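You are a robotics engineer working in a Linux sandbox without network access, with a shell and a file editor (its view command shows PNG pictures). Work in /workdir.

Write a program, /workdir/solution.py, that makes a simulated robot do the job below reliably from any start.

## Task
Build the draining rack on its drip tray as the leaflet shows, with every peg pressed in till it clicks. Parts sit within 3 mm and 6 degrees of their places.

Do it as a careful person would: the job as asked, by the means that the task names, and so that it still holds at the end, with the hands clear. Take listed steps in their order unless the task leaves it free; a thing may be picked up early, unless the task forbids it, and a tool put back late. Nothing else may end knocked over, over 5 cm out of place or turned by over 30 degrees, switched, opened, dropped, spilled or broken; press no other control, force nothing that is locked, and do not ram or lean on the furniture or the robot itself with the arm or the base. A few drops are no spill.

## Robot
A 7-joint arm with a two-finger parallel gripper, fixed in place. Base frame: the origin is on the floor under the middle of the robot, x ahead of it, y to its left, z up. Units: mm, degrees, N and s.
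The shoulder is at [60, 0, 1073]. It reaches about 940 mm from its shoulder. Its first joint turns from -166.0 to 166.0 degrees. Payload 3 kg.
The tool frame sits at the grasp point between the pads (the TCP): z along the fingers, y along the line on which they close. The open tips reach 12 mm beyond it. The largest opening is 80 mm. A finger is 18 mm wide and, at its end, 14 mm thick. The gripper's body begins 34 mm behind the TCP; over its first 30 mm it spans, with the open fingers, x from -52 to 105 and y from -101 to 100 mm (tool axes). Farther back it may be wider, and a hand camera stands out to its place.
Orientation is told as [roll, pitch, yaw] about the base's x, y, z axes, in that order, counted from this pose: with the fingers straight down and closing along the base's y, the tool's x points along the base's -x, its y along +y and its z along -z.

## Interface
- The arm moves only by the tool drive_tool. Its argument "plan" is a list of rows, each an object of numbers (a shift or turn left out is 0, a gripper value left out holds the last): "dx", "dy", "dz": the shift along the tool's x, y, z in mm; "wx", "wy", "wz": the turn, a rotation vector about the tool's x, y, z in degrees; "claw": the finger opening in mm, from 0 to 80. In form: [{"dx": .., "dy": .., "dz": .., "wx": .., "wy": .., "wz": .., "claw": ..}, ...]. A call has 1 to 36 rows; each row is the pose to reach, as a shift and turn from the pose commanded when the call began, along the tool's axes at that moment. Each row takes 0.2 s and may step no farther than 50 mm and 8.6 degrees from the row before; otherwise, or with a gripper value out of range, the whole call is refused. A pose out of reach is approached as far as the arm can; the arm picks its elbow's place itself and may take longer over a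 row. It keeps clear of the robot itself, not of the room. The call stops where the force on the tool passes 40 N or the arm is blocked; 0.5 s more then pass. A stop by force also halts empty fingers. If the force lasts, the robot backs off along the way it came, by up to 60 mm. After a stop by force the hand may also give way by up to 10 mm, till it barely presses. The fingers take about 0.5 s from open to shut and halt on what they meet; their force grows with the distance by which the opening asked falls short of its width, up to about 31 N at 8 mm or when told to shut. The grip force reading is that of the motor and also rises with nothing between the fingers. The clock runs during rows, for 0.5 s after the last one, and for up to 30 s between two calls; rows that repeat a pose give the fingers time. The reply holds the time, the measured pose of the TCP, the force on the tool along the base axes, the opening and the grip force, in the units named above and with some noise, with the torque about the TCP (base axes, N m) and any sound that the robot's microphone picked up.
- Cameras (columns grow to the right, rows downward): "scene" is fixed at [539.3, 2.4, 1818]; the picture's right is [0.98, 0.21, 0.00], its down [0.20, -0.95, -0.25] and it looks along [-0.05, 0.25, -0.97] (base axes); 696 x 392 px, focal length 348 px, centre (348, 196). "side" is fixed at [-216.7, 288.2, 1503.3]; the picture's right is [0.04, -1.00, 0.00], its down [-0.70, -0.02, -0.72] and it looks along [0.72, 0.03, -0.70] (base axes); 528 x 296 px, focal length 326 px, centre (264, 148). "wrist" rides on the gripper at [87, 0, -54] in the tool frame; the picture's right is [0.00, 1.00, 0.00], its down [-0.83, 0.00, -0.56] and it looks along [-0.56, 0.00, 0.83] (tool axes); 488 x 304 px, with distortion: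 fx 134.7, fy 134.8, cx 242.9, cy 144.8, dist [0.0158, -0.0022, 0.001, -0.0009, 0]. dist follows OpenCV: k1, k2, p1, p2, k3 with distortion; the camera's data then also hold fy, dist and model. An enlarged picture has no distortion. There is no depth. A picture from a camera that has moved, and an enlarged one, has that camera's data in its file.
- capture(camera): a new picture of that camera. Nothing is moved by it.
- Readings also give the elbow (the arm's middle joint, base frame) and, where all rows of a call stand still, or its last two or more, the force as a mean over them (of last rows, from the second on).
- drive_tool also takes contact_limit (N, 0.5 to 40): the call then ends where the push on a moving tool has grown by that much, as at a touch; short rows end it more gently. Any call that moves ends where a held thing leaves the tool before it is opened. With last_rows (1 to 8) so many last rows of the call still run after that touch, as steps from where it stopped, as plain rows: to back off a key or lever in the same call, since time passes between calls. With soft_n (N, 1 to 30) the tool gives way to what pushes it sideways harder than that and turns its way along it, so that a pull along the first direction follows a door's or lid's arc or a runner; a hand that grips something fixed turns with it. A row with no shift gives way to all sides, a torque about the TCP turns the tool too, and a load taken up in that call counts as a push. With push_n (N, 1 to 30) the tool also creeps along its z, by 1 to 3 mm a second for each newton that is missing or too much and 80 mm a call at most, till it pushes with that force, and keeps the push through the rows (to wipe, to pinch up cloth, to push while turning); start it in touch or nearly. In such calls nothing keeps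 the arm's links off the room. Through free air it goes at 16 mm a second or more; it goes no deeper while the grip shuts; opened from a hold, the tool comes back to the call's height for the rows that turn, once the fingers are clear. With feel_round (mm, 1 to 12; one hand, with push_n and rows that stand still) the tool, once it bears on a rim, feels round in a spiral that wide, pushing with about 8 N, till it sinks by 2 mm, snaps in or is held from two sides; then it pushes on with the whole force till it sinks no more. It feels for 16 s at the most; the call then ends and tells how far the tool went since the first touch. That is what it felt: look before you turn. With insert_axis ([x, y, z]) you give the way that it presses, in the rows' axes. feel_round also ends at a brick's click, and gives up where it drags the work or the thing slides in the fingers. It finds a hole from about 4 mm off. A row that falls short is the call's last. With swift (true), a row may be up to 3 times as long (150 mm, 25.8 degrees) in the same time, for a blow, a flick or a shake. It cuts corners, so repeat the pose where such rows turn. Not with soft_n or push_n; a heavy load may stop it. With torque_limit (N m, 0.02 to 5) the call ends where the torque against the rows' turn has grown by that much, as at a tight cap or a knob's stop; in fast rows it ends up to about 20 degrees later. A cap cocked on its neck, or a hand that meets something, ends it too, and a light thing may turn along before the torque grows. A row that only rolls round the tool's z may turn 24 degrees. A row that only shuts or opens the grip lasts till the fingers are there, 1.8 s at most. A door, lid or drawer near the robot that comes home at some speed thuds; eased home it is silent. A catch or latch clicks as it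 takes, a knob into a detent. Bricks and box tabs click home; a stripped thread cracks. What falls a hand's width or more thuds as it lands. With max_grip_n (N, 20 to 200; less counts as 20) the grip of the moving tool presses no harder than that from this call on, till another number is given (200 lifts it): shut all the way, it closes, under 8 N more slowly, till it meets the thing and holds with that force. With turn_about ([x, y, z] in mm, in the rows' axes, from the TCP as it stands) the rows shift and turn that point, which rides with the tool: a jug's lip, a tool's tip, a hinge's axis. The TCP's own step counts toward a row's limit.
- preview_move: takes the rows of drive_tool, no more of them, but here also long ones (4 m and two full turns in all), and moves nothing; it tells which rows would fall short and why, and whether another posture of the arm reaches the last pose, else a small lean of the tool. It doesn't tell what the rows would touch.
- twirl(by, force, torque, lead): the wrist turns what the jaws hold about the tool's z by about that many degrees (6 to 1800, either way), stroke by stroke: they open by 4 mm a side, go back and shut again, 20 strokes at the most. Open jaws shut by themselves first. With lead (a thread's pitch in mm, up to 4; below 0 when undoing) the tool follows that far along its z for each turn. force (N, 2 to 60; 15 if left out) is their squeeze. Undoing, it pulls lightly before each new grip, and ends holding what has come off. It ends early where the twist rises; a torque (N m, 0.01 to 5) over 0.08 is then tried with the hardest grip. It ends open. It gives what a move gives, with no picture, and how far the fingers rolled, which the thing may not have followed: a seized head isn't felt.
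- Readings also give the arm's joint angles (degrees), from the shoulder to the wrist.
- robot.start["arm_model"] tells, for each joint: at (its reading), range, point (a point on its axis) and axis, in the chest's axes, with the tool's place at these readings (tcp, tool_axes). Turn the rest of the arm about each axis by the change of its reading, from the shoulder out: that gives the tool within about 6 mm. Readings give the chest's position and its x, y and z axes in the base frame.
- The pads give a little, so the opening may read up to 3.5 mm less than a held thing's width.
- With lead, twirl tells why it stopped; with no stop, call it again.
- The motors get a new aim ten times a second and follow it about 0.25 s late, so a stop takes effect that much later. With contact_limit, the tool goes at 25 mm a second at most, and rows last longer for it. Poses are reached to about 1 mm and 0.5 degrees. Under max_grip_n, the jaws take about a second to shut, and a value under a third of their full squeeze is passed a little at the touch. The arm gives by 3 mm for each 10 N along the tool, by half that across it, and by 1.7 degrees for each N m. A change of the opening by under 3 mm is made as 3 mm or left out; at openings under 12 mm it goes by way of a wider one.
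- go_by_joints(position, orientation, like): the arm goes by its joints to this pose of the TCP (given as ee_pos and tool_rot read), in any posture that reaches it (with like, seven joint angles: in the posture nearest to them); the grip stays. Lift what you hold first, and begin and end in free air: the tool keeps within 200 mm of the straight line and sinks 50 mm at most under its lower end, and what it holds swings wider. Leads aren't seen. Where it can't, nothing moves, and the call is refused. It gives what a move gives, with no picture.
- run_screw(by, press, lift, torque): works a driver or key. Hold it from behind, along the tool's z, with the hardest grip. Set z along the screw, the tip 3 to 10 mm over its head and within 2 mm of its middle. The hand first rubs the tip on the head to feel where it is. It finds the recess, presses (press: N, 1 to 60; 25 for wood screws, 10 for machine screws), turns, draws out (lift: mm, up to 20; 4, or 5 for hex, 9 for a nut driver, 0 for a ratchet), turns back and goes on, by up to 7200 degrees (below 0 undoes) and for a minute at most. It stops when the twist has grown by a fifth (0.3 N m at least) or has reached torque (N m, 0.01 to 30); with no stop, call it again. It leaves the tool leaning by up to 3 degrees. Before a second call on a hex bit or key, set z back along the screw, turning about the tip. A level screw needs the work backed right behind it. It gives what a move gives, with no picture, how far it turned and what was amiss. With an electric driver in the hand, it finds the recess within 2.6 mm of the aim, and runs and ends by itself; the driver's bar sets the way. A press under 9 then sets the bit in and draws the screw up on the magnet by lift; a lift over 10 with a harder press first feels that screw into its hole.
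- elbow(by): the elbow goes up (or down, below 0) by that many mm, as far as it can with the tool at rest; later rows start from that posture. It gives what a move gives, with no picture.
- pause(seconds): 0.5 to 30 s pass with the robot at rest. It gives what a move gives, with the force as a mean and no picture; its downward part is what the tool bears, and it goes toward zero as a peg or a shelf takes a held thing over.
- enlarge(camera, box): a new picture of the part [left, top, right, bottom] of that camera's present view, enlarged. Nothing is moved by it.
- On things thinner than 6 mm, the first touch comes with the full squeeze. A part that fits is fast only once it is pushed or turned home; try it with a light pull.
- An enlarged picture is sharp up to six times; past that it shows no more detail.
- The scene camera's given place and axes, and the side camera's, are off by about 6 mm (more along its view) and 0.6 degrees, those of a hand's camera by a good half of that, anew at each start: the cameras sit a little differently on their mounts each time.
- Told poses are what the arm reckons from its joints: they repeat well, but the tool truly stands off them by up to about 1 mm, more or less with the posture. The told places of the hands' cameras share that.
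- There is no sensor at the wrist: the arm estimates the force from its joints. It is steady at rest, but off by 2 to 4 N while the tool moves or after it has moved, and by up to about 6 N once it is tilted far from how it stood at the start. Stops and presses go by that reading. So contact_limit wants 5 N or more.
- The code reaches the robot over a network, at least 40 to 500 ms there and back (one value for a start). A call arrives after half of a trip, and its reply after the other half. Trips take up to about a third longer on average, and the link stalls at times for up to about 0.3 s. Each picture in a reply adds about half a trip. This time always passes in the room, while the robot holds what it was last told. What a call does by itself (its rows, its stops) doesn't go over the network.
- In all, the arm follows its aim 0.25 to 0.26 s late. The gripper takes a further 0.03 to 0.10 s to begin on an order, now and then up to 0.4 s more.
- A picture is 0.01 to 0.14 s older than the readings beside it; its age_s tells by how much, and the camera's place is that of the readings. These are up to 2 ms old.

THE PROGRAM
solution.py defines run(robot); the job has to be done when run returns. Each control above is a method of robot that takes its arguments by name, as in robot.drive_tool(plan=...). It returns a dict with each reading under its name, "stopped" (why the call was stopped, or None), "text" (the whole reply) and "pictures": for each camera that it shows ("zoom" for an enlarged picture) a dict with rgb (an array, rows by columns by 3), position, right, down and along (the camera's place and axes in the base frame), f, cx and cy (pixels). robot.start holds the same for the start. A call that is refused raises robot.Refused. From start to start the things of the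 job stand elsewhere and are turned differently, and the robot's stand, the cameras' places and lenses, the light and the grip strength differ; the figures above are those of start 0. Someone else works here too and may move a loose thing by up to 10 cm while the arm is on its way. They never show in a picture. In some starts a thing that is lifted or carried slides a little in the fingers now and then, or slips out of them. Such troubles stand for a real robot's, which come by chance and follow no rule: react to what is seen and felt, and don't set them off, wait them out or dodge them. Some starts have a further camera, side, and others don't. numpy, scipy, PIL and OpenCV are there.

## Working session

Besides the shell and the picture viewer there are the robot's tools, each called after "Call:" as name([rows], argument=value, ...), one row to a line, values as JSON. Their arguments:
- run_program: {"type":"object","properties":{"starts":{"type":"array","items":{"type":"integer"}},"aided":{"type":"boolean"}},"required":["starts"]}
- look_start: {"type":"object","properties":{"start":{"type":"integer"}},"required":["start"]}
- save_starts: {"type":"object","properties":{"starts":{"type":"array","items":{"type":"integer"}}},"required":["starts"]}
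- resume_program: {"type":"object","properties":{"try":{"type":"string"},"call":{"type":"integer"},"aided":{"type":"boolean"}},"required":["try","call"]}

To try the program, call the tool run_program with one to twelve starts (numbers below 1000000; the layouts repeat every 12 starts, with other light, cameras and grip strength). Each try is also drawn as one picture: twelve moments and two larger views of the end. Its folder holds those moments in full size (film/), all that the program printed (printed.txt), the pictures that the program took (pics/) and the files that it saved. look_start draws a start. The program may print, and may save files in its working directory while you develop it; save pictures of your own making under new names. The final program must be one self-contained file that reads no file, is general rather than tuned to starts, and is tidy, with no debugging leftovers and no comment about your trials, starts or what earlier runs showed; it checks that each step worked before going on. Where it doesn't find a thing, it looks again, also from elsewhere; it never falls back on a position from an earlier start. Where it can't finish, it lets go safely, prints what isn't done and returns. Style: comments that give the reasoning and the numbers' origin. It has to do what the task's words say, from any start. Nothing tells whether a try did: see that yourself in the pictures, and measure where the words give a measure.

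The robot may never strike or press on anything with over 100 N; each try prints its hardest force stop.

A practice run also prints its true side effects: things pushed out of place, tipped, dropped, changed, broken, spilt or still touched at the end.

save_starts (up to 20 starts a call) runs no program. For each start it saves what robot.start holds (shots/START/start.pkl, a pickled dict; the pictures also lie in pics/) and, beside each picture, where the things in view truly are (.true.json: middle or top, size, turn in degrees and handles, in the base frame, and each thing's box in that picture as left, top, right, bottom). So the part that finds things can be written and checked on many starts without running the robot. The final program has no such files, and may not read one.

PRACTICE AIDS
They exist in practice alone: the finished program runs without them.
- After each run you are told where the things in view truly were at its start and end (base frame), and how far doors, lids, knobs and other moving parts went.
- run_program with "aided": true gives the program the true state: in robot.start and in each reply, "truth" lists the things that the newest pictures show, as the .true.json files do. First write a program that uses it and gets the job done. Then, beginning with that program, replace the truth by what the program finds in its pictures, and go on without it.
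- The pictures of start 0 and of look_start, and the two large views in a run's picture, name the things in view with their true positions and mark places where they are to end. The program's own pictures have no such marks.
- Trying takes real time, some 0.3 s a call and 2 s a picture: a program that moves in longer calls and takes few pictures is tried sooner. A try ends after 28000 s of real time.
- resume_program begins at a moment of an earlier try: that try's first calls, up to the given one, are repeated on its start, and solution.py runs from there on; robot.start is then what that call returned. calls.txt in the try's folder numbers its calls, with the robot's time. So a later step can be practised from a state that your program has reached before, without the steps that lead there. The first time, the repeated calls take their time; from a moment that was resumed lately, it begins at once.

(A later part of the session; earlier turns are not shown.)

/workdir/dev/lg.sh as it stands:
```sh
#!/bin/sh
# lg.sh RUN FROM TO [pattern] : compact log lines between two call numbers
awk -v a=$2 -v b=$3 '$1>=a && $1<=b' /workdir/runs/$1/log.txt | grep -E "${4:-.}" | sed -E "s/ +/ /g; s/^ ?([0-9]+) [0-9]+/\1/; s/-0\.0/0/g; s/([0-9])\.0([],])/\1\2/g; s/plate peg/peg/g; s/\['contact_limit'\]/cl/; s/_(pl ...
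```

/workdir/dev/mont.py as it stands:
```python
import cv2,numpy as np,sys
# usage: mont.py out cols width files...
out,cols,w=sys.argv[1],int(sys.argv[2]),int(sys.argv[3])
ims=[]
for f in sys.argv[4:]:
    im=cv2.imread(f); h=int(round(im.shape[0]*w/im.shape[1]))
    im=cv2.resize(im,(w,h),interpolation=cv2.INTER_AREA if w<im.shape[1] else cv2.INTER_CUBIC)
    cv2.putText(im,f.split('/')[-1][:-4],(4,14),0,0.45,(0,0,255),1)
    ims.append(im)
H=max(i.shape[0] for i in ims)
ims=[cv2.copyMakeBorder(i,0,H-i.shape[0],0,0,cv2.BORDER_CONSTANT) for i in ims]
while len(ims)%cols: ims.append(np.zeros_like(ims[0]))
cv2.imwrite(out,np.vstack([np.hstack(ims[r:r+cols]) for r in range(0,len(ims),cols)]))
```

View /tmp/m.jpg

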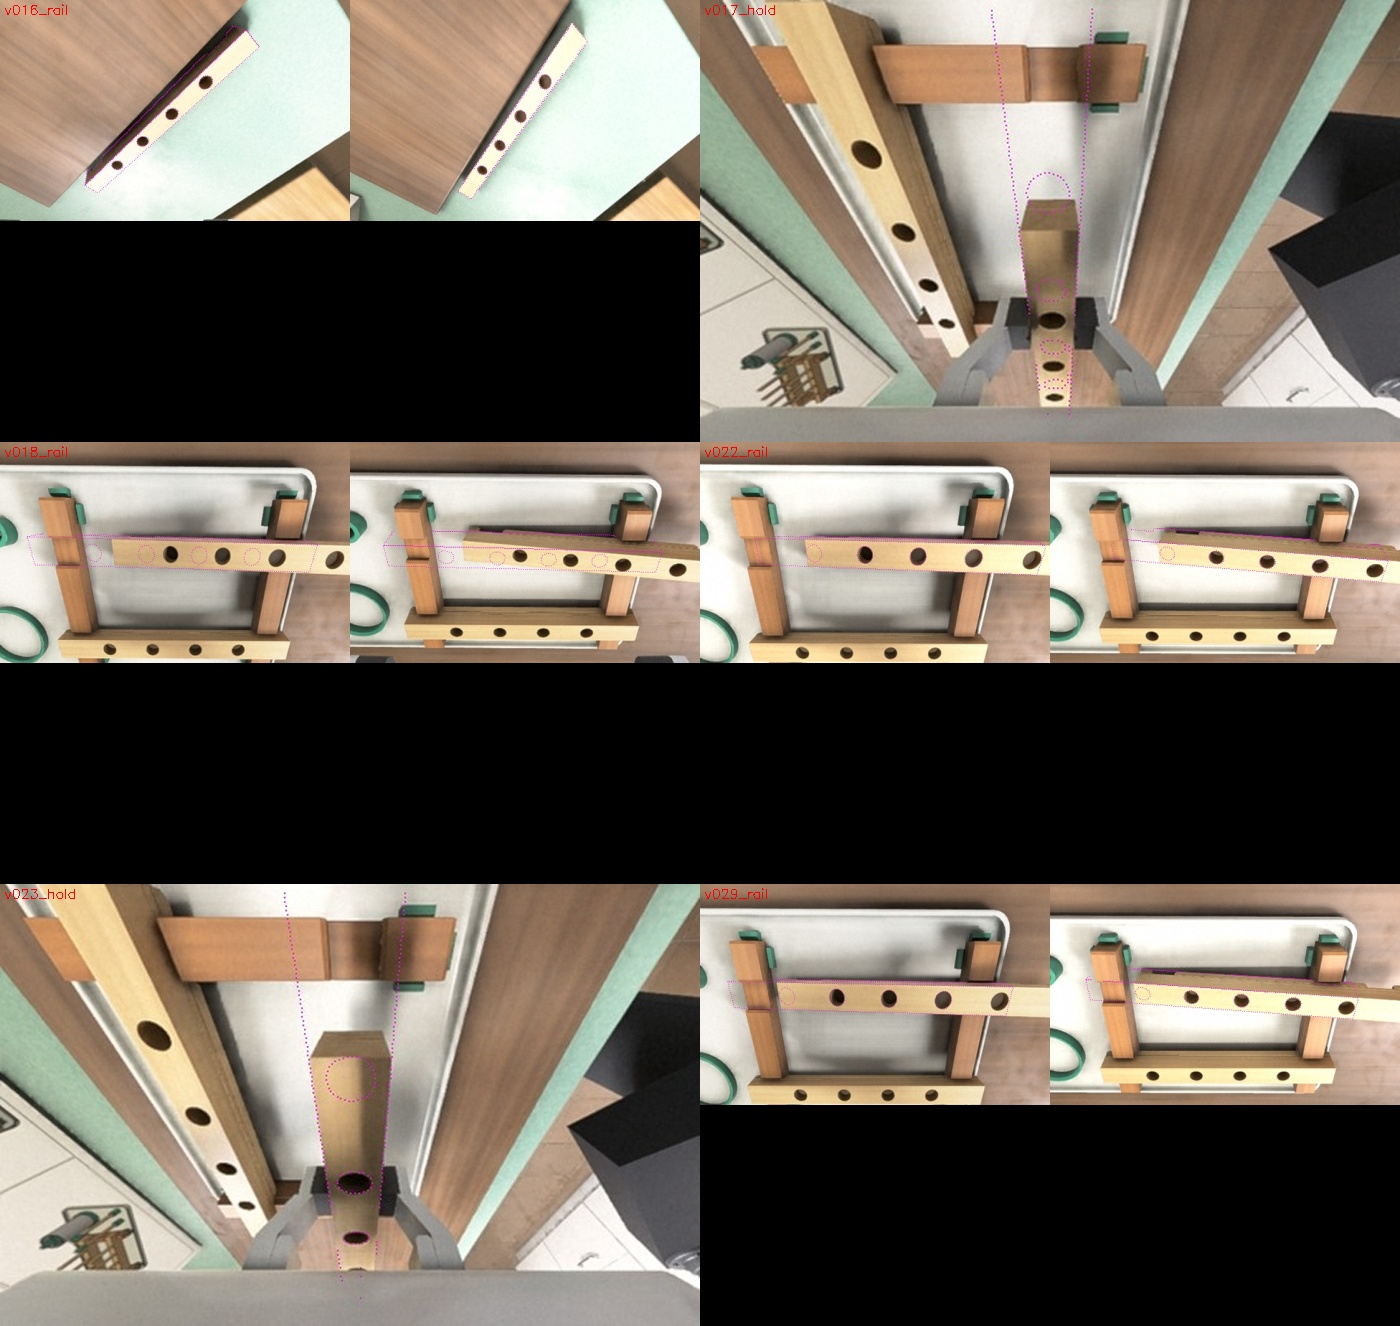

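```bash
cd /workdir && cat src/p4_vision.py
```

```text
# --------------------------------------------------------------------------------------------- vision

# Each material is a line in the plane of log(red / green) and log(green / blue), from glare to deep
# shade, with the tray taken as white. They were read off wrist pictures under varied light.
MATERIALS = {
    "board": [(0.09, 0.00), (0.24, 0.20)],
    "table": [(-0.17, 0.12), (-0.13, 0.03), (-0.05, -0.02)],
    "dark": [(0.00, 0.00), (0.00, -0.08)],  # all that is grey; of that only the dark counts
    "green": [(-0.40, 0.13), (-0.90, 0.22)],
    "pale wood": [(0.01, 0.10), (0.10, 0.22), (0.20, 0.29), (0.32, 0.52)],
    "red wood": [(0.27, 0.27), (0.40, 0.42), (0.50, 0.60)],
}


def sigmoid(x):
    return 0.5 + 0.5 * np.tanh(x / 2)


def sample(image, pixels):
    """The image's values at a two-dimensional array of pixel places."""
    pixels = pixels.astype(np.float32)
    return cv2.remap(image, pixels[..., 0], pixels[..., 1], cv2.INTER_LINEAR, borderMode=cv2.BORDER_REPLICATE)


class Camera:
    """What is learnt about a camera: how it truly sits against its told pose, and its colour cast."""

    def __init__(self):
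        self.mount, self.white = pose(), np.full(3, 215.0)


class View:
    """An enlarged, so undistorted, picture; for the wrist camera with the tool's pose and opening."""

    def __init__(self, picture, camera, tool=None, opening=None):
        self.rgb = picture["rgb"].astype(np.float32)
        self.size = np.array(self.rgb.shape[1::-1])
        self.f, self.centre = picture["f"], np.array([picture["cx"], picture["cy"]]) - 0.5
        self.told = frame([picture["right"], picture["down"], picture["along"]], picture["position"])
        self.camera, self.tool, self.opening = camera, tool, opening
        self.depths, self.likeness = None, {}

    @property
    def pose(self):
        return self.told @ self.camera.mount

    def project(self, points):
        """Pixels of points in the camera's frame."""
        return self.centre + self.f * points[..., :2] / np.maximum(points[..., 2:], 1)

    def cells(self, points, border=0):
        """The row and column of each point, and whether it lies in the picture."""
        pixels = self.project(points)
        inside = ((pixels >= border) & (pixels <= self.size - 1 - border)).all(-1) & (points[..., 2] > 10)
        pixels = np.clip(pixels + 0.5, 0, self.size - 1).astype(int)
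        return (pixels[..., 1], pixels[..., 0]), inside

    def cover(self, parts=()):
        """Notes for each pixel how far off the hand or one of these parts is there."""
        body = HAND.skin(3)
        hand = np.vstack([both_fingers(FINGER.skin(1.5), self.opening), body[body[:, 0] < 30]])
        points = np.vstack([apply(self.tool, hand)] + [apply(p.pose, p.kind.shape.skin(1.5)) for p in parts])
        points = apply(inv(self.pose), points)
        cells, inside = self.cells(points)
        depths = np.full(self.rgb.shape[:2], np.inf, np.float32)
        np.minimum.at(depths, (cells[0][inside], cells[1][inside]), points[inside, 2])
        size = 2 * int(self.f / 110) + 3  # closes the gaps between the points, from 100 mm on
        self.depths = cv2.erode(depths, np.ones((size, size), np.uint8))

    def like(self, colour):
        """How much each pixel looks like this material, from 0 to 1."""
        if not self.likeness:
            white = self.camera.white
            logs = np.log(cv2.GaussianBlur(self.rgb, (0, 0), 0.8) * (white[1] / white).astype(np.float32) + 4)
            tint = (logs[..., 0] - logs[..., 1]) + 1j * (logs[..., 1] - logs[..., 2])
            gaps = {}
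            for name, line in MATERIALS.items():
                line = [complex(*point) for point in line]
                gaps[name] = np.min([abs(tint - a - (b - a) * np.clip(((tint - a) / (b - a)).real, 0, 1))
                                     for a, b in zip(line, line[1:])], axis=0)
            for name, gap in gaps.items():
                rival = np.min([g for other, g in gaps.items() if other != name], axis=0)
                self.likeness[name] = sigmoid((rival - gap) / 0.02).astype(np.float32)
            self.likeness["dark"] *= sigmoid((np.log(0.5 * white[1]) - logs[..., 1]) / 0.12)
            washed_out = sigmoid((self.rgb[..., :2].min(2) - 247) / 2)  # glare leaves pale wood no colour
            self.likeness["pale wood"] = np.maximum(self.likeness["pale wood"], 0.6 * washed_out)
        return self.likeness[colour]


def outline(view, shape, T):
    """Points about 3 pixels apart on the visible edges of a shape at the pose T in the camera's frame.

    Gives the points in the shape's frame, their outward normals in the picture and their inner colours.
    """
    eye = inv(T)[:3, 3]
    loops = [(corners, colour, False) for corners, colour in zip(shape.pieces, shape.colours)]
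    loops += [(corners, colour, True) for corners, facing, colour in shape.marks
              if angle(facing, (eye - corners[0]) / norm(eye - corners[0])) < 78]
    body = np.zeros(view.rgb.shape[:2], np.uint8)
    found = [(np.zeros((0, 3)), np.zeros((0, 2)), np.zeros(0, object), np.zeros(0, bool))]
    for corners, colour, is_mark in loops:
        seen = apply(T, corners)
        if seen[:, 2].min() < 5:
            continue
        pixels = view.project(seen)
        a = cv2.convexHull(pixels.astype(np.float32), returnPoints=False)[:, 0]
        if not is_mark:
            cv2.fillConvexPoly(body, np.round(pixels[a] * 16).astype(np.int32), 1, shift=4)
        b = np.roll(a, -1)
        sides = pixels[b] - pixels[a]
        lengths = norm(sides, axis=1) + 1e-9
        ends = np.cumsum(lengths)
        along = np.arange(1.5, ends[-1], 3)
        i = np.searchsorted(ends, along)
        near, far = (ends[i] - along) / seen[a[i], 2], (along - ends[i] + lengths[i]) / seen[b[i], 2]
        points = corners[a[i]] + (corners[b[i]] - corners[a[i]]) * (far / (near + far))[:, None]
        normals = sides[i, ::-1] * (1, -1) / lengths[i, None]
        found.append((points, normals, np.full(len(i), colour, object), np.full(len(i), is_mark)))
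    points, normals, colours, marked = (np.concatenate(column) for column in zip(*found))
    seen = apply(T, points)
    cells, keep = view.cells(seen, border=5)
    beyond, _ = view.cells(seen + np.c_[normals, np.zeros(len(seen))] * seen[:, 2:] * 2.5 / view.f)
    keep &= marked | (body[beyond] == 0)  # where two pieces meet there is no edge
    if view.depths is not None:
        keep &= view.depths[cells] > seen[:, 2] - 6
    return points[keep], normals[keep], colours[keep]


def edges(view, pixels, normals, colours, reach):
    """The four best edges within reach along each normal: their offsets in pixels and their strengths."""
    steps = np.arange(-int(reach) - 3, int(reach) + 3.1, 0.5)
    lines = pixels[:, None] + steps[:, None] * normals[:, None]
    sideways = (normals[:, ::-1] * (1, -1))[:, None]
    profile = sum(sample(view.rgb, lines + k * sideways) for k in (-1, 0, 1)) / 3
    slope = 2 * gaussian_filter1d(profile, 1.8, axis=1, order=1)
    steep = norm(slope, axis=2)
    strength = np.tanh(norm(slope / (profile + 25), axis=2) / 0.08)
    for colour in set(colours) - {None}:  # an edge counts more where the part's own colour ends
        mine = colours == colour
        ending = -2 * gaussian_filter1d(sample(view.like(colour), lines[mine]), 3, axis=1, order=1)
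        strength[mine] *= 0.4 + 0.6 * np.tanh(np.maximum(ending, -0.03) / 0.1)
    before, after = np.roll(steep, 1, 1), np.roll(steep, -1, 1)
    strength *= (steep >= before) & (steep > after) & (abs(steps) <= reach)
    offsets = steps + np.clip(0.25 * (before - after) / (before - 2 * steep + after - 1e-6), -0.5, 0.5)
    best = np.argsort(-strength, axis=1)[:, :4]
    return np.take_along_axis(offsets, best, 1), np.take_along_axis(strength, best, 1)


@dataclass
class Match:
    values: np.ndarray
    support: float  # the share of the visible outline that lies on an edge of the picture
    length: int     # points on the visible outline
    detail: float   # as support, but ends and notches, which alone fix some value, count as much as long sides

    @property
    def quality(self):
        return (self.support + self.detail) / 2


def fit(scene, doubt, reaches):
    """Finds the values that lay outlines on the pictures' edges.

    scene(values) lists (view, shape, pose in that camera's frame). doubt is how far each value may be
    expected to lie from 0, and reaches how far edges are sought in each round, in mm.
    """
    doubt = np.array(doubt, float)
    values = np.zeros(len(doubt))
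    for reach in reaches:
        varied = [scene(values + step) for step in 0.01 * np.eye(len(values))]
        found = []
        for k, (view, shape, T) in enumerate(scene(values)):
            points, normals, colours = outline(view, shape, T)
            if len(points) < 5:
                continue
            seen = apply(T, points)
            pixels, scale = view.project(seen), view.f / np.median(seen[:, 2])
            slopes = [np.sum((view.project(apply(other[k][2], points)) - pixels) * normals, 1) / 0.01
                      for other in varied]
            span = np.clip(reach * scale, 2.5, 40)
            found.append((np.transpose(slopes), *edges(view, pixels, normals, colours, span),
                          np.full(len(points), span), np.full(len(points), max(1.0, 0.6 * scale))))
        if not found:
            return Match(values, 0.0, 0, 0.0)
        slopes, offsets, strengths, spans, slack = (np.concatenate(column) for column in zip(*found))
        step, rows = np.zeros(len(values)), np.arange(len(slopes))
        for share in (0.8, 0.6, 0.45, 0.35, 0.3, 0.3):  # each point trusts the strong edge near the fit so far
            misses = offsets - (slopes @ step)[:, None]
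            weights = strengths / (1 + (misses / (share * spans[:, None])) ** 2) ** 2
            choice = weights.argmax(1)
            weighted = slopes.T * weights[rows, choice] / 4  # neighbours err alike: taken as 2 pixels each
            step = np.linalg.solve(weighted @ slopes + np.diag(doubt ** -2),
                                   weighted @ offsets[rows, choice] - values / doubt ** 2)
        values = values + step
    misses = offsets - (slopes @ step)[:, None]
    hits = np.max(np.minimum(1, strengths / 0.3) * (abs(misses) < slack[:, None]), axis=1)
    leverage = np.sum(slopes @ inv(slopes.T @ slopes + np.diag(doubt ** -2)) * slopes, 1)
    return Match(values, hits.mean(), len(hits), np.average(hits, weights=leverage + 1e-9))


def freedom(T, shifts, turns):
    """Six steps for nudged(): these shifts along T's axes and these turns about them."""
    return block_diag(T[:3, :3].T * np.array(shifts)[:, None], T[:3, :3].T * np.array(turns)[:, None])


def looseness(kind, T, size):
    """Steps that each move the part's outline by about size; a long part slides more easily lengthwise."""
    half = np.vstack(kind.shape.pieces).max(0)
    radii = np.sqrt(np.sum(half ** 2) - half ** 2)
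    return freedom(T, size * np.maximum(1, half / 35), np.minimum(2 * size, np.degrees(size / radii)))


def fit_pose(views, shape, guess, steps, reaches=(4, 2.5, 1.5, 1)):
    """Fits a pose that may differ from the guess by about one of each of the steps."""
    steps = steps[steps.any(1)]
    cameras, count = [inv(view.pose) for view in views], len(steps)
    # The arm's told poses are up to 1 mm off, so each of several views may shift a little on its own.
    play = 0.4 * (len(views) > 1)

    def scene(values):
        T = nudged(guess, values[:count] @ steps)
        shifts = pose(play * values[count:].reshape(-1, 2) @ (X, Y))
        return [(view, shape, shift @ camera @ T) for view, camera, shift in zip(views, cameras, shifts)]

    match = fit(scene, np.ones(count + 2 * len(views)), reaches)
    return nudged(guess, match.values[:count] @ steps), match


def contrast(views, shape, T, tries, gap):
    """For poses near T: how unlike the picture is gap mm inside and outside the outline, from 0 to 1."""
    total, count = np.zeros(len(tries)), 40  # what shows only a short piece of outline counts for less
    for view in views:
        camera = inv(view.pose)
        points, normals, colours = outline(view, shape, camera @ T)
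        if len(points) < 5:
            continue
        every = len(points) // 120 + 1
        points, normals, colours = points[::every], normals[::every], colours[::every]
        seen = apply(camera @ tries, points)
        pixels = view.project(seen)
        across = normals * np.clip(gap * view.f / np.median(seen[..., 2]), 1.5, 15)
        inner, outer = sample(view.rgb, pixels - across), sample(view.rgb, pixels + across)
        strength = np.tanh(norm((inner - outer) / ((inner + outer) / 2 + 25), axis=2) / 0.4)
        for colour in set(colours) - {None}:
            mine, like = colours == colour, view.like(colour)
            ending = sample(like, (pixels - across)[:, mine]) - sample(like, (pixels + across)[:, mine])
            strength[:, mine] = 0.3 * strength[:, mine] + 0.7 * ending
        total, count = total + every * strength.sum(1), count + every * len(points)
    return total / count


def grope(views, shape, T, steps):
    """Homes in on a pose from several steps off, by ever closer random tries. Gives it with its contrast."""
    rng = np.random.default_rng(0)
    for size in (1.5, 1.2, 1, 0.8, 0.6, 0.4, 0.25):
        moves = rng.normal(0, size, (250, len(steps))) @ steps
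        scores = contrast(views, shape, T, nudged(T, moves), 3.5 * size)
        T = nudged(T, moves[np.argsort(-scores)[:8]].mean(0))
    return T, contrast(views, shape, T, T[None], 1.5)[0]


def shown(views, colour, points):
    """The colour's likeness summed over the views at these points, and how many views see each one."""
    total = count = 0
    for view in views:
        cells, inside = view.cells(apply(inv(view.pose).astype(np.float32), points.astype(np.float32)))
        inside &= view.depths[cells] > 1e6  # what a known thing may account for is left out
        total, count = total + view.like(colour)[cells] * inside, count + inside
    return total, count


def evidence(views, kind, poses):
    """How much more of its colours the views show on the part than round it, for a stack of poses."""
    score = 0
    for colour, on, off in kind.probes:
        total, count = shown(views, colour, apply(poses, np.vstack([on, off])))
        share = (total + 0.05) / (count + 0.25)  # a point that no view sees counts as 0.2
        score = score + share[:, :len(on)].mean(1) - 0.6 * share[:, len(on):].mean(1)
    return score / len(kind.probes)


def candidates(views, kind, room, near=None):
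    """Poses in which the views may show such a part, each with its contrast."""
    grid = np.mgrid[slice(*TABLE_AREA[0], 6), slice(*TABLE_AREA[1], 6), :1]
    spots = grid.reshape(3, -1).T.astype(float)
    spots[:, 2] = room.solid[room.cells(spots)]
    wanted = True if near is None else norm(apply(room.tray, spots)[:, :2] - near[:2], axis=1) < 160
    colour, on, _ = kind.probes[0]
    middle, skin = pose(-on.mean(0)), spread(kind.shape.skin(3), 60)
    found = []
    for rest, _ in kind.rests:
        turned = rest @ middle
        places = spots - kind.shape.lowest(turned) * Z
        total, seen = shown(views, colour, apply(room.tray, places))
        share = (total / (seen + 0.5)).reshape(grid.shape[1:3])
        # No part is over 55 wide: a wider patch of its colour is furniture. Thin lines are colour fringes.
        share = cv2.morphologyEx(share, cv2.MORPH_TOPHAT, np.ones((11, 11), np.uint8))
        share = cv2.GaussianBlur(share, (0, 0), 1).ravel() * wanted
        best = np.argsort(-share)[:700]
        best = best[share[best] > 0.15]
        if not len(best):
            continue
        yaws = [0] if kind.is_round and abs(rest[2, 2]) > 0.9 else np.arange(0, 360, 7)
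        poses = room.tray @ (pose(places[best, None], np.multiply.outer(yaws, Z)) @ turned).reshape(-1, 4, 4)
        poses = raised(poses, -room.lift(poses, skin))
        scores = np.concatenate([evidence(views, kind, part) for part in np.array_split(poses, len(yaws) // 8 + 1)])
        for _ in range(4):
            if scores.max() > 0.15:
                T = poses[scores.argmax()]
                scores[norm((poses - T)[:, :3, 3], axis=1) < 30] = 0
                T, score = grope(views, kind.shape, T, looseness(kind, T, 3.5))
                if -8 < room.lift(T, skin) < 8:  # it neither floats nor sinks
                    found.append((T, score))
    return found


def lookalikes(kind, T):
    """Poses that look much like T: a bar rolled onto another face, the divider with its fins turned."""
    if kind is DIVIDER:
        return T @ about(Z, (0, 30, 60))
    return T @ about(X, (0, 90, 180, 270)) if kind in (BEARER, RAIL) else T[None]


def laid_flat(kind, T, room):
    """The nearest pose in which the part rests flat on the table, the board or the tray's floor."""
    ups = np.array([(rest @ symmetry)[2, :3] for rest, _ in kind.rests for symmetry in kind.symmetries])
    up = T[:3, :3] @ ups[np.argmax(ups @ T[2, :3])]
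    flat = nudged(T, np.r_[0, 0, 0, swing(up, Z)])
    gaps = room.tray[2, 3] + np.array([TABLE_Z, BOARD_Z, 0]) - kind.shape.lowest(flat)
    return raised(flat, gaps[abs(gaps).argmin()])


def measure(views, kind, guess, room):
    """The exact pose of a loose part from close views, and how well it matches."""
    shape, skin = kind.shape, kind.shape.skin(4)
    groped, _ = grope(views, shape, guess, looseness(kind, guess, 2.5))
    fits = [fit_pose(views, shape, T, looseness(kind, T, 2)) for T in lookalikes(kind, groped)]

    def score(T, match):  # a pose that floats or sinks by more than the pictures' error is unlikely
        return match.quality - np.clip(abs(room.lift(T, skin)) - 3, 0, 8) / 40

    scores = [score(*item) for item in fits]
    # Pictures tell tilt and height least well. So a pose that rests flat wins if it fits about as well.
    for T in (*lookalikes(kind, guess), fits[np.argmax(scores)][0]):
        flat = laid_flat(kind, T, room)
        flat, _ = grope(views, shape, flat, looseness(kind, flat, 2.5) * (1, 1, 0, 0, 0, 1))
        fits.append(fit_pose(views, shape, flat, np.diag((2, 2, 0.3, 0, 0, 2)), (2.5, 1.5, 1)))
        scores.append(score(*fits[-1]) + 0.06)
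    T, match = fits[np.argmax(scores)]
    sunk = -room.lift(T, skin)
    return raised(T, sunk * (0 < sunk < 3)), match


def measure_hold(view, kind, expected):
    """The pose of a part in the fingers, where it can only slide and turn flat between the pads."""
    x, y, z = view.tool[:3, :3].T
    lever = np.cross(np.radians(y), (expected - view.tool)[:3, 3])
    slips = np.array([np.r_[x, 0, 0, 0], np.r_[z, 0, 0, 0], np.r_[lever, y]])
    play = np.array([np.r_[0.5 * y, 0, 0, 0], np.r_[0, 0, 0, 0.3 * x], np.r_[0, 0, 0, 0.3 * z],
                     np.r_[0, 0, 0, expected[:3, 2] * 3 * (kind is DIVIDER)]])
    down = -(x[2] * slips[0] + z[2] * slips[1])

    def best_of(starts, freedom):
        fits = [fit_pose([view], kind.shape, nudged(expected, start), np.vstack([freedom, play]), (3, 2, 1.5, 1))
                for start in starts]
        scores = [match.detail - 0.05 * start.any() - norm(turn_of(T @ inv(expected))) / 100
                  for start, (T, match) in zip(starts, fits)]
        return max(scores), fits[np.argmax(scores)]

    # Sliding straight down is by far the likeliest. One picture can be read in several ways, so a
    # part that has also turned must show well and fit clearly better. Pegs are too light to turn.
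    score, best = best_of(np.outer(range(0, 28, 3), down), np.vstack([0.5 * slips, 0.7 * down]))
    if score < 0.65 and not kind.clicks:
        others = np.array(list(itertools.product((-4, 0, 4), (-5, 0, 5, 10, 15), (-12, -6, 0, 6, 12))))
        other_score, other = best_of(others @ slips, 2 * slips)
        if other_score > score + 0.1 and other[1].length > 100:
            return other
    return best


def measure_miss(view, kind, held, seat, carrier):
    """For a peg that stands on the rim of its hole: its pose, and its seat, as one and the same picture shows them.

    The touch tells the foot's height, which a picture from one side can't.
    """
    foot, rim = kind.foot(held), kind.foot(raised(seat, kind.entry))
    ray = foot - view.pose[:3, 3]
    held = pose(ray * (rim[2] - 0.5 - foot[2]) / ray[2]) @ held
    tilts = [np.r_[np.cross(np.radians(axis), held[:3, 3] - foot), axis] for axis in (X, Y)]
    held, _ = fit_pose([view], kind.shape, held, np.vstack([np.diag((1.5, 1.5, 0.2, 0, 0, 0)), tilts]), (2.5, 1.5, 1))
    shape, T = carrier
    seen, match = fit_pose([view], shape, T, np.diag((1.0, 1, 0, 0, 0, 0.3)), (2.5, 1.5, 1))
    return held, seen @ inv(T) @ seat if match.quality > 0.6 else seat


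def footness(view, T):
    """Whether the end of a plate peg at T that points to the camera is its foot (above 0) or its top.

    From the end face to the side, the shading steps twice on the chamfered foot and once on the rounded
    top. A hidden end shows no step, and gives about 0.
    """
    eye = (inv(T) @ view.pose)[:3, 3]
    radii, heights = np.transpose([(1.5, -40), *FOOT, (6, -35)])
    along = np.linspace(0, 3, 61)
    radii, heights = (np.interp(along, range(4), values) for values in (radii, heights * -np.sign(eye[2])))
    turns = np.arctan2(eye[1], eye[0]) + np.radians(np.arange(-52, 53, 3))[:, None]
    points = np.stack(np.broadcast_arrays(radii * np.cos(turns), radii * np.sin(turns), heights), -1)
    shade = np.log(sample(view.rgb, view.project(apply(inv(view.pose) @ T, points))).mean(2) + 10)
    shade = shade.reshape(5, 7, -1).mean(1)
    steps = np.tanh(abs(shade[:, 4:] - shade[:, :-4]) / 0.08)  # samples 20 and 40 lie on the chamfer's edges
    return np.median(steps[:, 34:43].max(1) - 0.6 * steps[:, 14:29].max(1))


def match_tray(view, around, span, cell, margin, yaws, heights):
    """Slides a plan of the tray and its surroundings over the picture, as seen from above.

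    Tries each yaw and floor height within span of the point around. Gives the likeness and the pose.
    """
    (u0, u1), (v0, v1) = TRAY_AREA
    corner = np.array([u0 - margin[0], v0 - margin[1]])
    v, u = np.mgrid[corner[1]:v1 + margin[1]:cell, corner[0]:u1 + margin[0]:cell]
    plan = np.full(u.shape + (2,), (-0.14, -0.15), np.float32)  # redness and brightness against the tray's
    plan[HeightMap.within(u, v, BOARD_AREA)] = 0.21, -0.7
    plan[HeightMap.within(u, v, TRAY_AREA)] = 0, 0
    green = np.round((FITTINGS.skin(3)[:, :2] - corner) / cell).astype(int)
    plan[green[:, 1], green[:, 0]] = -0.4, -0.6
    plan[np.hypot(u - RING[0], v - RING[1]) < 27] = 0, 0
    logs = np.log(cv2.GaussianBlur(view.rgb, (0, 0), 1) + 4)
    channels = [logs[..., 0] - logs[..., 1], np.ascontiguousarray(logs[..., 1])]
    rows, columns = (n + 2 * int(span / cell) for n in u.shape)
    grid = np.stack([*np.mgrid[:rows, :columns][::-1], np.zeros((rows, columns))], -1) * cell
    grid[..., :2] += corner - int(span / cell) * cell
    best = (-1, None)
    for yaw, height in itertools.product(yaws, heights):
        T = pose((*around[:2], height), yaw * Z)
        pixels = view.project(apply(inv(view.pose) @ raised(T, RIM_Z), grid))
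        likeness = sum(weight * cv2.matchTemplate(sample(channel, pixels), plan[..., k].copy(), cv2.TM_CCOEFF_NORMED)
                       for k, (channel, weight) in enumerate(zip(channels, (0.7, 0.3))))
        _, peak, _, where = cv2.minMaxLoc(likeness)
        if peak > best[0]:
            best = (peak, T @ pose((*((np.array(where) - int(span / cell)) * cell), 0)))
    return best


def pad_edges(opening):
    """Two sharp edges of each black pad, on the camera's side: its tip and its back."""
    lines = both_fingers(np.array([(9, 2.5, 9.4), (9, 7.5, 9.4), (9, 9.2, 0), (9, 9.2, 8)]), opening)
    return Shape([], None, [(line, X, None) for line in lines.reshape(4, 2, 3)])


def calibrate(views, pad_views, tray):
    """Fits the tray's pose and the wrist camera's mount together; the pads tie the camera to the tool."""
    all_pads = [(view, pad_edges(view.opening)) for view in pad_views]
    camera = views[0].camera
    for pads, reaches in (([], (10, 8, 6, 4, 3)), (all_pads, (5, 3, 2, 1.5, 1, 1))):
        mount = camera.mount

        def scene(values):
            undo = inv(mount @ pose(values[:3], values[3:6]))
            trays = pose(values[10:].reshape(-1, 3)) @ nudged(tray, np.r_[values[6:9], 0, 0, values[9]])
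            return ([(view, FITTINGS, undo @ inv(view.told) @ T) for view, T in zip(views, trays)]
                    + [(view, shape, undo @ inv(view.told) @ view.tool) for view, shape in pads])

        # The mount's shift and turn, the tray's shift and yaw, and the error of the arm's pose in each view.
        match = fit(scene, (3, 3, 5, 0.5, 0.5, 0.5, 10, 10, 15, 3) + (0.5, 0.5, 0.5) * len(views), reaches)
        camera.mount = mount @ pose(match.values[:3], match.values[3:6])
        tray = nudged(tray, np.r_[match.values[6:9], 0, 0, match.values[9]])
    return tray, match


def tray_white(views, tray):
    """The colour of the bare tray, leaving out what is overexposed."""
    floor = apply(tray, np.mgrid[-60:61:6, -80:81:6, :1].reshape(3, -1).T)
    colours = []
    for view in views:
        cells, inside = view.cells(apply(inv(view.pose), floor))
        colours.append(view.rgb[cells][inside])
    colours = np.vstack(colours)
    limit = max(245, np.percentile(colours.max(1), 10))
    return np.median(colours[colours.max(1) <= limit], axis=0)


def is_there(views, shape, T, match):
    """True fits rest on edges for over 0.7 of the outline and have a contrast over 0.55; false ones far less."""
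    return match.length > 25 and match.support > 0.62 and contrast(views, shape, T, T[None], 1.5)[0] > 0.3
```

View /workdir/runs/024_start4805/pics/140_zoom.png

```text
The path /workdir/runs/024_start4805/pics/140_zoom.png does not exist. Please provide a valid path.
```

```bash
cd /workdir && cat dev/lib.py; ls dev; cat > /tmp/s.py <<'E'
import pickle,cv2,numpy as np
d=pickle.load(open('/workdir/runs/024_start4805/dump.pkl','rb'))
ims=[v[1]['rgb'][...,::-1] for v in d['views'] if v[0] in (136,137,140,141)]
print([v[0] for v in d['views'] if 130<v[0]<150])
cv2.imwrite('/tmp/m.jpg',np.hstack(ims))
E
python3 /tmp/s.py
```

```text
# loads the sections as one module for offline tests
import types,glob,sys,pickle,json,time
import numpy as np
S=types.ModuleType('sol'); sys.modules['sol']=S
exec(compile(''.join(open(f).read() for f in sorted(glob.glob('/workdir/src/p[0-9]_*.py'))),'sol','exec'),S.__dict__)
globals().update({k:v for k,v in S.__dict__.items() if not k.startswith('__')})
np.set_printoptions(precision=2,suppress=True,linewidth=170)
ORG={0:(534.7,336.1),1:(463.7,477.1),2:(534.7,477.1),3:(534.7,477.1),4:(569.7,371.1),9:(569.7,371.1),5:(428.7,371.1),6:(534.7,407.1),7:(463.7,407.1),8:(569.7,442.1),10:(499.7,301.1),11:(499.7,301.1)}
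def true_tray(n): return pose((*ORG[n%12],752),-45*Z)
KIND={'short bearer':BEARER,'peg rail':RAIL,'plate peg':PEG,'tall glass peg':TALL_PEG,'cutlery pot':POT,'cutlery divider':DIVIDER}
def true_pose(t):
    T=pose(t['centre'],t['yaw']*Z); n=t['name']
    if t['tilt']==90: T=T@about(X,-90)
    elif t['tilt']==95: T=pose(t['centre'],-10*Z)@about(Y,95.5)@about(Z,45)
    elif t['tilt']==18: T=T@about(X,18)
    elif t['tilt']==11: T=T@about(Y,11)
    return T
def truths(n):
    th={}
    for f in glob.glob(f'/workdir/shots/{n%12}/pics/*.true.json'):
        for t in json.load(open(f))['things']: th[(t['name'],tuple(t['centre']))]=t
    return [t for t in th.values() if t['name'] in KIND]
class FakeRobot:
    def __init__(s,n): s.start=pickle.load(open(f'/workdir/shots/{n}/start.pkl','rb'))
def load8(n):
    sh=pickle.load(open(f'/workdir/runs/008_start{n}/shots.pkl','rb'))[0]; cam=Camera(); V={}
    for s in sh:
        V.setdefault(s['tag'],[]).append(View(s,cam if s['cam']=='wrist' else Camera(),frame(s['ee'][1].T,s['ee'][0]),s['width']))
    return V,cam
def draw(items,name='/workdir/dev/a.png',cols=3,w=480):
    ims=[]
    for view,things,*txt in items:
        k=w/view.size[0]; im=cv2.resize(view.rgb.astype(np.uint8),(w,int(w*.625)),interpolation=cv2.INTER_CUBIC); ky=int(w*.625)/view.size[1]
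        for shape,T in things:
            Tc=inv(view.pose)@T; p,_,_=outline(view,shape,Tc)
            for q in view.project(apply(Tc,p)): cv2.circle(im,(int((q[0]+.5)*k),int((q[1]+.5)*ky)),0,(255,0,255),1)
        if txt: cv2.putText(im,str(txt[0]),(4,14),0,.45,(255,0,0),1)
        ims.append(im)
    while len(ims)%cols: ims.append(np.zeros_like(ims[0]))
    cv2.imwrite(name,np.vstack([np.hstack(ims[i:i+cols]) for i in range(0,len(ims),cols)])[...,::-1])
def xyzr(T): return np.r_[T[:3,3],turn_of(T)]
def load_run(path):
    D=pickle.load(open(f'/workdir/runs/{path}/dump.pkl','rb')); cam=Camera(); cam.mount,cam.white=D['mount'],D['white']
    return {c:View(p,cam,T,w) for c,p,T,w in D['views']},D
def pegs(tray): return [Part(PEG,tray@pose((u,v,33))) for v in HOLDER_PLATE_V for u in HOLDER_U]+[Part(TALL_PEG,tray@pose((u,95,58))) for u in HOLDER_U]
def show(ims,cols=3,w=480,name='/workdir/dev/a.png'):
    out=[]
    for im in ims:
        if im.ndim==2: im=np.repeat(im[...,None]*255,3,2)
        out.append(cv2.resize(im.astype(np.uint8),(w,int(w*.625)),interpolation=cv2.INTER_AREA))
    while len(out)%cols: out.append(np.zeros_like(out[0]))
    cv2.imwrite(name,np.vstack([np.hstack(out[i:i+cols]) for i in range(0,len(out),cols)])[...,::-1])
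a.png
b.png
base.py
build.sh
cal.pkl
cal12.pkl
col.py
colours.pkl
e1.py
ed.py
ends.py
ends2.py
exp1.py
f0.png
f0.txt
f5.png
f6.png
g2.py
g3.py
g4.py
g5.py
g6.py
geo.py
go_on.py
holds.py
kin_test.py
lg.sh
lib.py
m0.png
m1.png
mont.py
montage.py
o1.txt
o2.txt
odd.py
p10.pkl
p10b.pkl
p10c.pkl
pick.py
rect.py
res.py
solution_016_dev.py
t1.py
t2.py
t3.py
t4.py
t5.py
t6.py
t7.pkl
t7.py
t_cal.py
t_find.py
t_hold.py
t_like.py
t_plan.py
t_resc.py
tail.py
truths.py
[132, 134, 136, 137, 140, 147]
```

View /tmp/m.jpg

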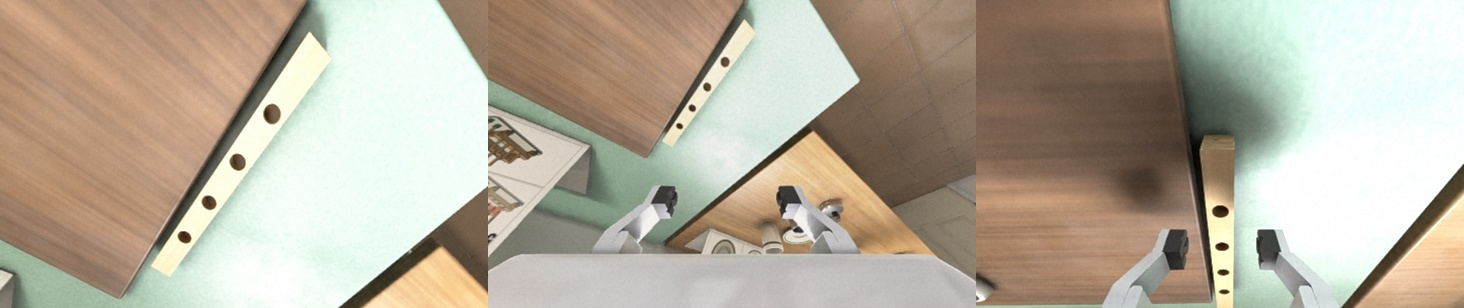

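```bash
cd /workdir && dev/lg.sh 024_start4805 480 1110 "BRING|DROP|TROUBLE|OBST|SHOVE|PLAN|END\?|MISS|see|hold" 170 | head -90
```

```text
481 see rail True [-286.3 -19.5 6. ] up[0,0,1] s0.95 d0.95 n1350 c0.87 ERR[-0.8 1. -0.1] tilt 0/0 v060
482 PLAN rail lean 0>0 grip [20. -0. 3.] open 44 FINAL [ 0. -42.5 25. ] up[0,0,1]
494 hold d [ 1.6 -0.9 -0.1] [-0.1 -0.3 0.1] s1.00 d0.96 fits1 n 417 w 19.8 ERR[-1.7 0.9 -0.1] tilt 0/0 EXP[ 0.1 0.4 -0.2] tilt 0/0 v061
503 see rail True [ -0.1 -41.1 25. ] up[0,0,1] s0.94 d0.95 n1791 c0.80 ERR[-0.4 0.6 -0.2] tilt 0/0 v062
503 BRING peg seat 6
507 see peg True [330.5 -69.9 32.9] up[0,0,1] s0.81 d0.77 n248 c0.62 ERR[-1. 0.6 -0.2] tilt 0/0 v063
508 PLAN peg lean 0>0 grip [-0. -0. 12.] open 36 FINAL [20.8 42.6 63. ] up[0,0,1]
519 DROP peg 0.0
519 TROUBLE ('it slipped out of the fingers',) [330.9 -70. 105. ] up[0,0,-1] [54.7,29.7,-45.1,124.1,33.9,38.8,-52.9] ['0.84']
524 see peg True [330.2 -70. 32.9] up[0,0,1] s0.83 d0.81 n229 c0.61 ERR[-0.3 -0.2 -0.2] tilt 0/0 v064
525 PLAN peg lean 0>0 grip [-0. -0. 12.] open 36 FINAL [20.8 42.6 63. ] up[0,0,1]
536 hold d [ 0. -0.1 -0.1] [-0. 0. -0.] s0.80 d0.68 fits1 n 65 w 11.1 ERR[-0.5 -0.3 -0.3] tilt 0/0 EXP[-0.4 -0.2 -0.4] tilt 0/0 v065
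549 BRING peg seat 7
554 see peg True [280.2 -15.1 33. ] up[0,0,1] s0.85 d0.82 n249 c0.58 ERR[-0.5 -0. -0.2] tilt 0/0 v066
555 PLAN peg lean 10>10 grip [ 0. -0. 12.] open 36 FINAL [62.8 42.7 63. ] up[0,0,1]
567 hold d [ 0. -0. 0.1] [-0. -0. 0.] s0.74 d0.70 fits1 n 58 w 11.1 ERR[-0.5 -0.4 -1.1] tilt 0/0 EXP[-0.6 -0.4 -1. ] tilt 0/0 v067
574 hold d [-0. 0.2 0.1] [-0. -0. 0.] s0.82 d0.75 fits1 n 58 w 11.1 ERR[-0.2 -0.6 -1.4] tilt 0/1 EXP[-0.1 -0.7 -1.3] tilt 0/1 v068
574 MISS foot-hole [-0.9 2.1 14.5] tilt 0.2 seat d [ 1.4 -0.7 0. ] ERR[-0. 0.2 -0.6] tilt 0/1 v069
582 hold d [ 0.5 -0.2 3. ] [ 0. -0. -0.] s0.82 d0.64 fits1 n 58 w 11.1 ERR[ 0.6 0.7 -3.5] tilt 0/1 EXP[ 0.4 0.7 -0.4] tilt 0/1 v070
582 MISS foot-hole [-1. -3.1 14.5] tilt 0.1 seat d [ 1.9 -0.9 0. ] ERR[-0.7 -3. 1.4] tilt 0/1 v071
590 hold d [ 2.2 -0. 11.9] [-0. 0. 0.] s0.52 d0.52 fits1 n 116 w 11.1 ERR[ -1.5 -3.4 -10.4] tilt 0/1 EXP[-1.5 -3.3 1.7] tilt 0/1 v072
593 TROUBLE ('it did not click',) [ 64.7 42.1 111.1] up[-0.18,01,-0.98] [69.2,23.1,-29.4,127.4,36.3,28.1,-63.6] ['0.43']
602 see peg True [62. 48. 73.8] up[0.02,02,1] s0.83 d0.77 n274 c0.43 ERR[-0.5 0.3 -0.3] tilt 2/2 v074
603 PLAN peg lean 2>0 grip [-0. -0. 12.] open 36 FINAL [62.8 42.7 63. ] up[0,0,1]
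615 DROP peg 0.0
615 TROUBLE ('it slipped out of the fingers',) [ 62.6 45.2 130.2] up[0.01,01,-1] [77.5,25.3,-38.8,121.7,23.3,40.8,-23.3] ['0.89']
624 see peg False [70.2 41.3 40. ] up[0,0,1] s0.48 d0.49 n145 c0.18 ERR[-62.4 -19.2 16.9] tilt 0/110 v076
644 see peg False [ -1.3 169.9 -1. ] up[-1,0,0] s0.43 d0.38 n282 c0.33 ERR[-7.5 1.1 4.8] tilt 90/106 v077
664 see peg True [106.4 106.5 19.8] up[-0.92,0.18,0.35] s0.75 d0.61 n590 c0.54 ERR[ 9.3 1. -3.4] tilt 70/110 v078
667 END? 0.52 v079
670 END? 0.10 v080
671 PLAN peg lean 19>50 grip [ 0. 0. 12.] open 36 FINAL [62.8 42.7 63. ] up[0,0,1]
684 hold d [-0.1 -0.6 -0.1] [ 0. -0. -0.] s0.54 d0.58 fits1 n 102 w 10.8 ERR[ 3.6 1.3 -10.3] tilt 0/176 EXP[ 3.6 0.7 -10.5] tilt 0/176 v081
691 hold d [-0.1 -0.3 -0.1] [-0. -0. 0.] s0.48 d0.48 fits1 n 99 w 10.8 ERR[ 3.9 1.1 -10.6] tilt 0/176 EXP[ 3.9 0.8 -10.7] tilt 0/176 v082
703 see peg False [69. 51.2 40. ] up[0,0,1] s0.41 d0.46 n152 c0.24 ERR[52.8 9.6 9.9] tilt 0/113 v084
715 see peg True [-35.5 105.5 11.3] up[-0.94,0.02,-0.33] s0.78 d0.76 n590 c0.54 ERR[-0.3 1. 0.2] tilt 109/108 v085
718 END? -0.23 v086
721 END? -0.23 v087
722 PLAN none
722 PLAN peg lean 4>15 grip [ -8.6 0. -30. ] open 36 VIA [-150. 40. -1.] up[-1,0,0]
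722 PLAN peg lean 4>15 grip [ -8.6 0. -30. ] open 36 VIA [-150. 40. -1.] up[-1,0,0]
722 PLAN peg lean 4>15 grip [ -8.6 0. -30. ] open 36 VIA [-225. 10. -1.] up[-1,0,0]
722 PLAN none
722 PLAN peg lean 4>15 grip [ -8.6 0. -30. ] open 36 VIA [-225. 10. -1.] up[-1,0,0]
722 PLAN peg lean 4>15 grip [ -8.6 0. -30. ] open 36 VIA [-285. -20. -1.] up[-1,0,0]
722 PLAN peg lean 4>15 grip [ -8.6 0. -30. ] open 36 VIA [-285. -20. -1.] up[-1,0,0]
722 PLAN peg lean 4>15 grip [ -8.6 0. -30. ] open 36 VIA [-285. -20. -1.] up[-1,0,0]
722 PLAN peg lean 4>15 grip [ -8.6 0. -30. ] open 36 VIA [-285. -20. -1.] up[-1,0,0]
722 PLAN peg lean 4>15 grip [ -8.6 0. -30. ] open 36 VIA [-285. -20. -1.] up[-1,0,0]
722 PLAN peg lean 4>15 grip [ -8.6 0. -30. ] open 36 VIA [-285. -20. -1.] up[-1,0,0]
722 OBSTACLES [('rail','[-0.2 42.6 25. ] up[-0')]
722 BRING rail aside
726 see rail False [ 3.9 48.6 40.3] up[0,0.05,1] s0.26 d0.23 n1797 c0.21 ERR[ 34. -16.1 5.2] tilt 3/109 v088
734 see rail False [-29.4 38.7 10. ] up[0,1,0] s0.47 d0.46 n1137 c0.33 ERR[ 3.6 0.7 -25.1] tilt 90/109 v089
738 see rail False [-74.4 100.1 35.2] up[08,-0.98,-0.2] s0.41 d0.34 n1365 c0.29 ERR[15.4 75.8 0.1] tilt 101/109 v090
758 see rail True [-32.3 36.9 33.8] up[-0.19,0.92,-0.33] s0.86 d0.77 n2933 c0.58 ERR[ 0.2 1.4 -1.3] tilt 109/109 v091
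759 PLAN none
759 BRING peg aside
763 see peg True [-34.3 105.5 11.5] up[-0.92,04,-0.38] s0.87 d0.87 n195 c0.61 ERR[0.5 0.2 0.4] tilt 113/108 v092
764 PLAN none
764 BRING peg seat 7
772 see peg True [-35.9 105.3 11.3] up[-0.95,09,-0.31] s0.96 d0.90 n398 c0.75 ERR[-0.8 1.1 0.2] tilt 108/108 v093
773 PLAN none
773 PLAN peg lean 3>15 grip [ -8.6 0. -30. ] open 36 VIA [-150. 40. -1.] up[-1,0,0]
773 PLAN peg lean 3>15 grip [ -8.6 0. -30. ] open 36 VIA [-150. 40. -1.] up[-1,0,0]
773 PLAN peg lean 3>15 grip [ -8.6 0. -30. ] open 36 VIA [-225. 10. -1.] up[-1,0,0]
773 PLAN none
773 PLAN peg lean 3>15 grip [ -8.6 0. -30. ] open 36 VIA [-225. 10. -1.] up[-1,0,0]
773 PLAN peg lean 3>15 grip [ -8.6 0. -30. ] open 36 VIA [-285. -20. -1.] up[-1,0,0]
773 PLAN peg lean 3>15 grip [ -8.6 0. -30. ] open 36 VIA [-285. -20. -1.] up[-1,0,0]
773 PLAN peg lean 3>15 grip [ -8.6 0. -30. ] open 36 VIA [-285. -20. -1.] up[-1,0,0]
773 PLAN peg lean 3>15 grip [ -8.6 0. -30. ] open 36 VIA [-285. -20. -1.] up[-1,0,0]
773 PLAN peg lean 3>15 grip [ -8.6 0. -30. ] open 36 VIA [-285. -20. -1.] up[-1,0,0]
773 PLAN peg lean 3>15 grip [ -8.6 0. -30. ] open 36 VIA [-285. -20. -1.] up[-1,0,0]
773 OBSTACLES [('rail','[-32.3 36.9 33.8] up')]
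773 BRING rail aside
777 see rail True [-31.8 36.4 33.9] up[-0.19,0.93,-0.33] s0.84 d0.77 n1576 c0.55 ERR[ 0.2 0.7 -1.3] tilt 109/109 v094
778 PLAN none
778 BRING peg aside
782 see peg True [-34.4 105.7 11.7] up[-0.92,08,-0.39] s0.81 d0.81 n206 c0.61 ERR[0.6 0.3 0.6] tilt 113/108 v095
783 PLAN peg lean 6>30 grip [-9.6 0. 0. ] open 36 VIA [-285. -20. -1.] up[-1,0,0]
795 hold d [-0.2 -0.3 -0.3] [ 0. -0.1 -0.1] s0.88 d0.74 fits1 n 71 w 10.2 ERR[0.2 1.5 2.4] tilt 90/83 EXP[-0.1 1.1 2.2] tilt 90/83 v096
799 BRING peg seat 7
808 see peg True [330.2 -15.1 33. ] up[0,0,1] s0.84 d0.82 n250 c0.61 ERR[-1.3 0.6 -0.2] tilt 0/0 v098
809 PLAN peg lean 0>0 grip [-0. 0. 12.] open 36 FINAL [-29.1 99.3 71.9] up[0,0,1]
821 DROP peg 0.0
821 TROUBLE ('it slipped out of the fingers',) [ 26.7 81.6 119.1] up[0,0,-1] [65.3,27.7,-23.2,114.8,16.2,40.7,-10] ['0.87']
830 see peg False [32.1 88.4 40. ] up[0,0,1] s0.30 d0.34 n239 c0.11 ERR[-5.8 40.9 16.9] tilt 0/119 v100
838 see peg True [64.9 63.7 23.7] up[-0.86,-0.16,-0.48] s0.98 d0.98 n306 c0.72 ERR[-0.3 0.3 0.6] tilt 119/119 v101
840 END? 0.28 v102
```

```bash
cd /workdir && dev/lg.sh 024_start4805 566 602 "." 170 | grep -v -E "hold|MISS"; cd runs/024_start4805; python3 ../../dev/mont.py /tmp/m.jpg 3 488 v067* v068* v069* v070* v071* v072* v073* v081* v082*; python3 ../../dev/mont.py /tmp/m2.jpg 1 976 v074* v078*
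```

```text
571 [] z 840.9 F [-3.5,-1.2,7.4] w 11.1 []
572 [] z 840.9 F [-4.5,-1.9,11.9] w 11.1 []
573 [] z 840.8 F [-5.8,-2.8,18.3] w 11.1 []
580 [] z 839.2 F [-2.9,-0.9,9.4] w 11.1 []
581 [] z 839.0 F [-5.2,-2,17.3] w 11.1 []
587 [] z 837.7 F [-3.2,-2.4,6.1] w 11.1 []
588 [] z 837.2 F [-1.2,-2.8,13.1] w 11.1 []
589 [] z 836.3 F [-2.4,-2.2,15.3] w 11.1 []
591 [] z 836.5 F [1.1,-1.3,6.4] w 11.1 []
593 TROUBLE ('it did not click',) [ 64.7 42.1 111.1] up[-0.18,01,-0.98] [69.2,23.1,-29.4,127.4,36.3,28.1,-63.6] ['0.43']
598 TRAY [-0. 0. 0.] ['0.93'] v073
602 see peg True [62. 48. 73.8] up[0.02,02,1] s0.83 d0.77 n274 c0.43 ERR[-0.5 0.3 -0.3] tilt 2/2 v074
```

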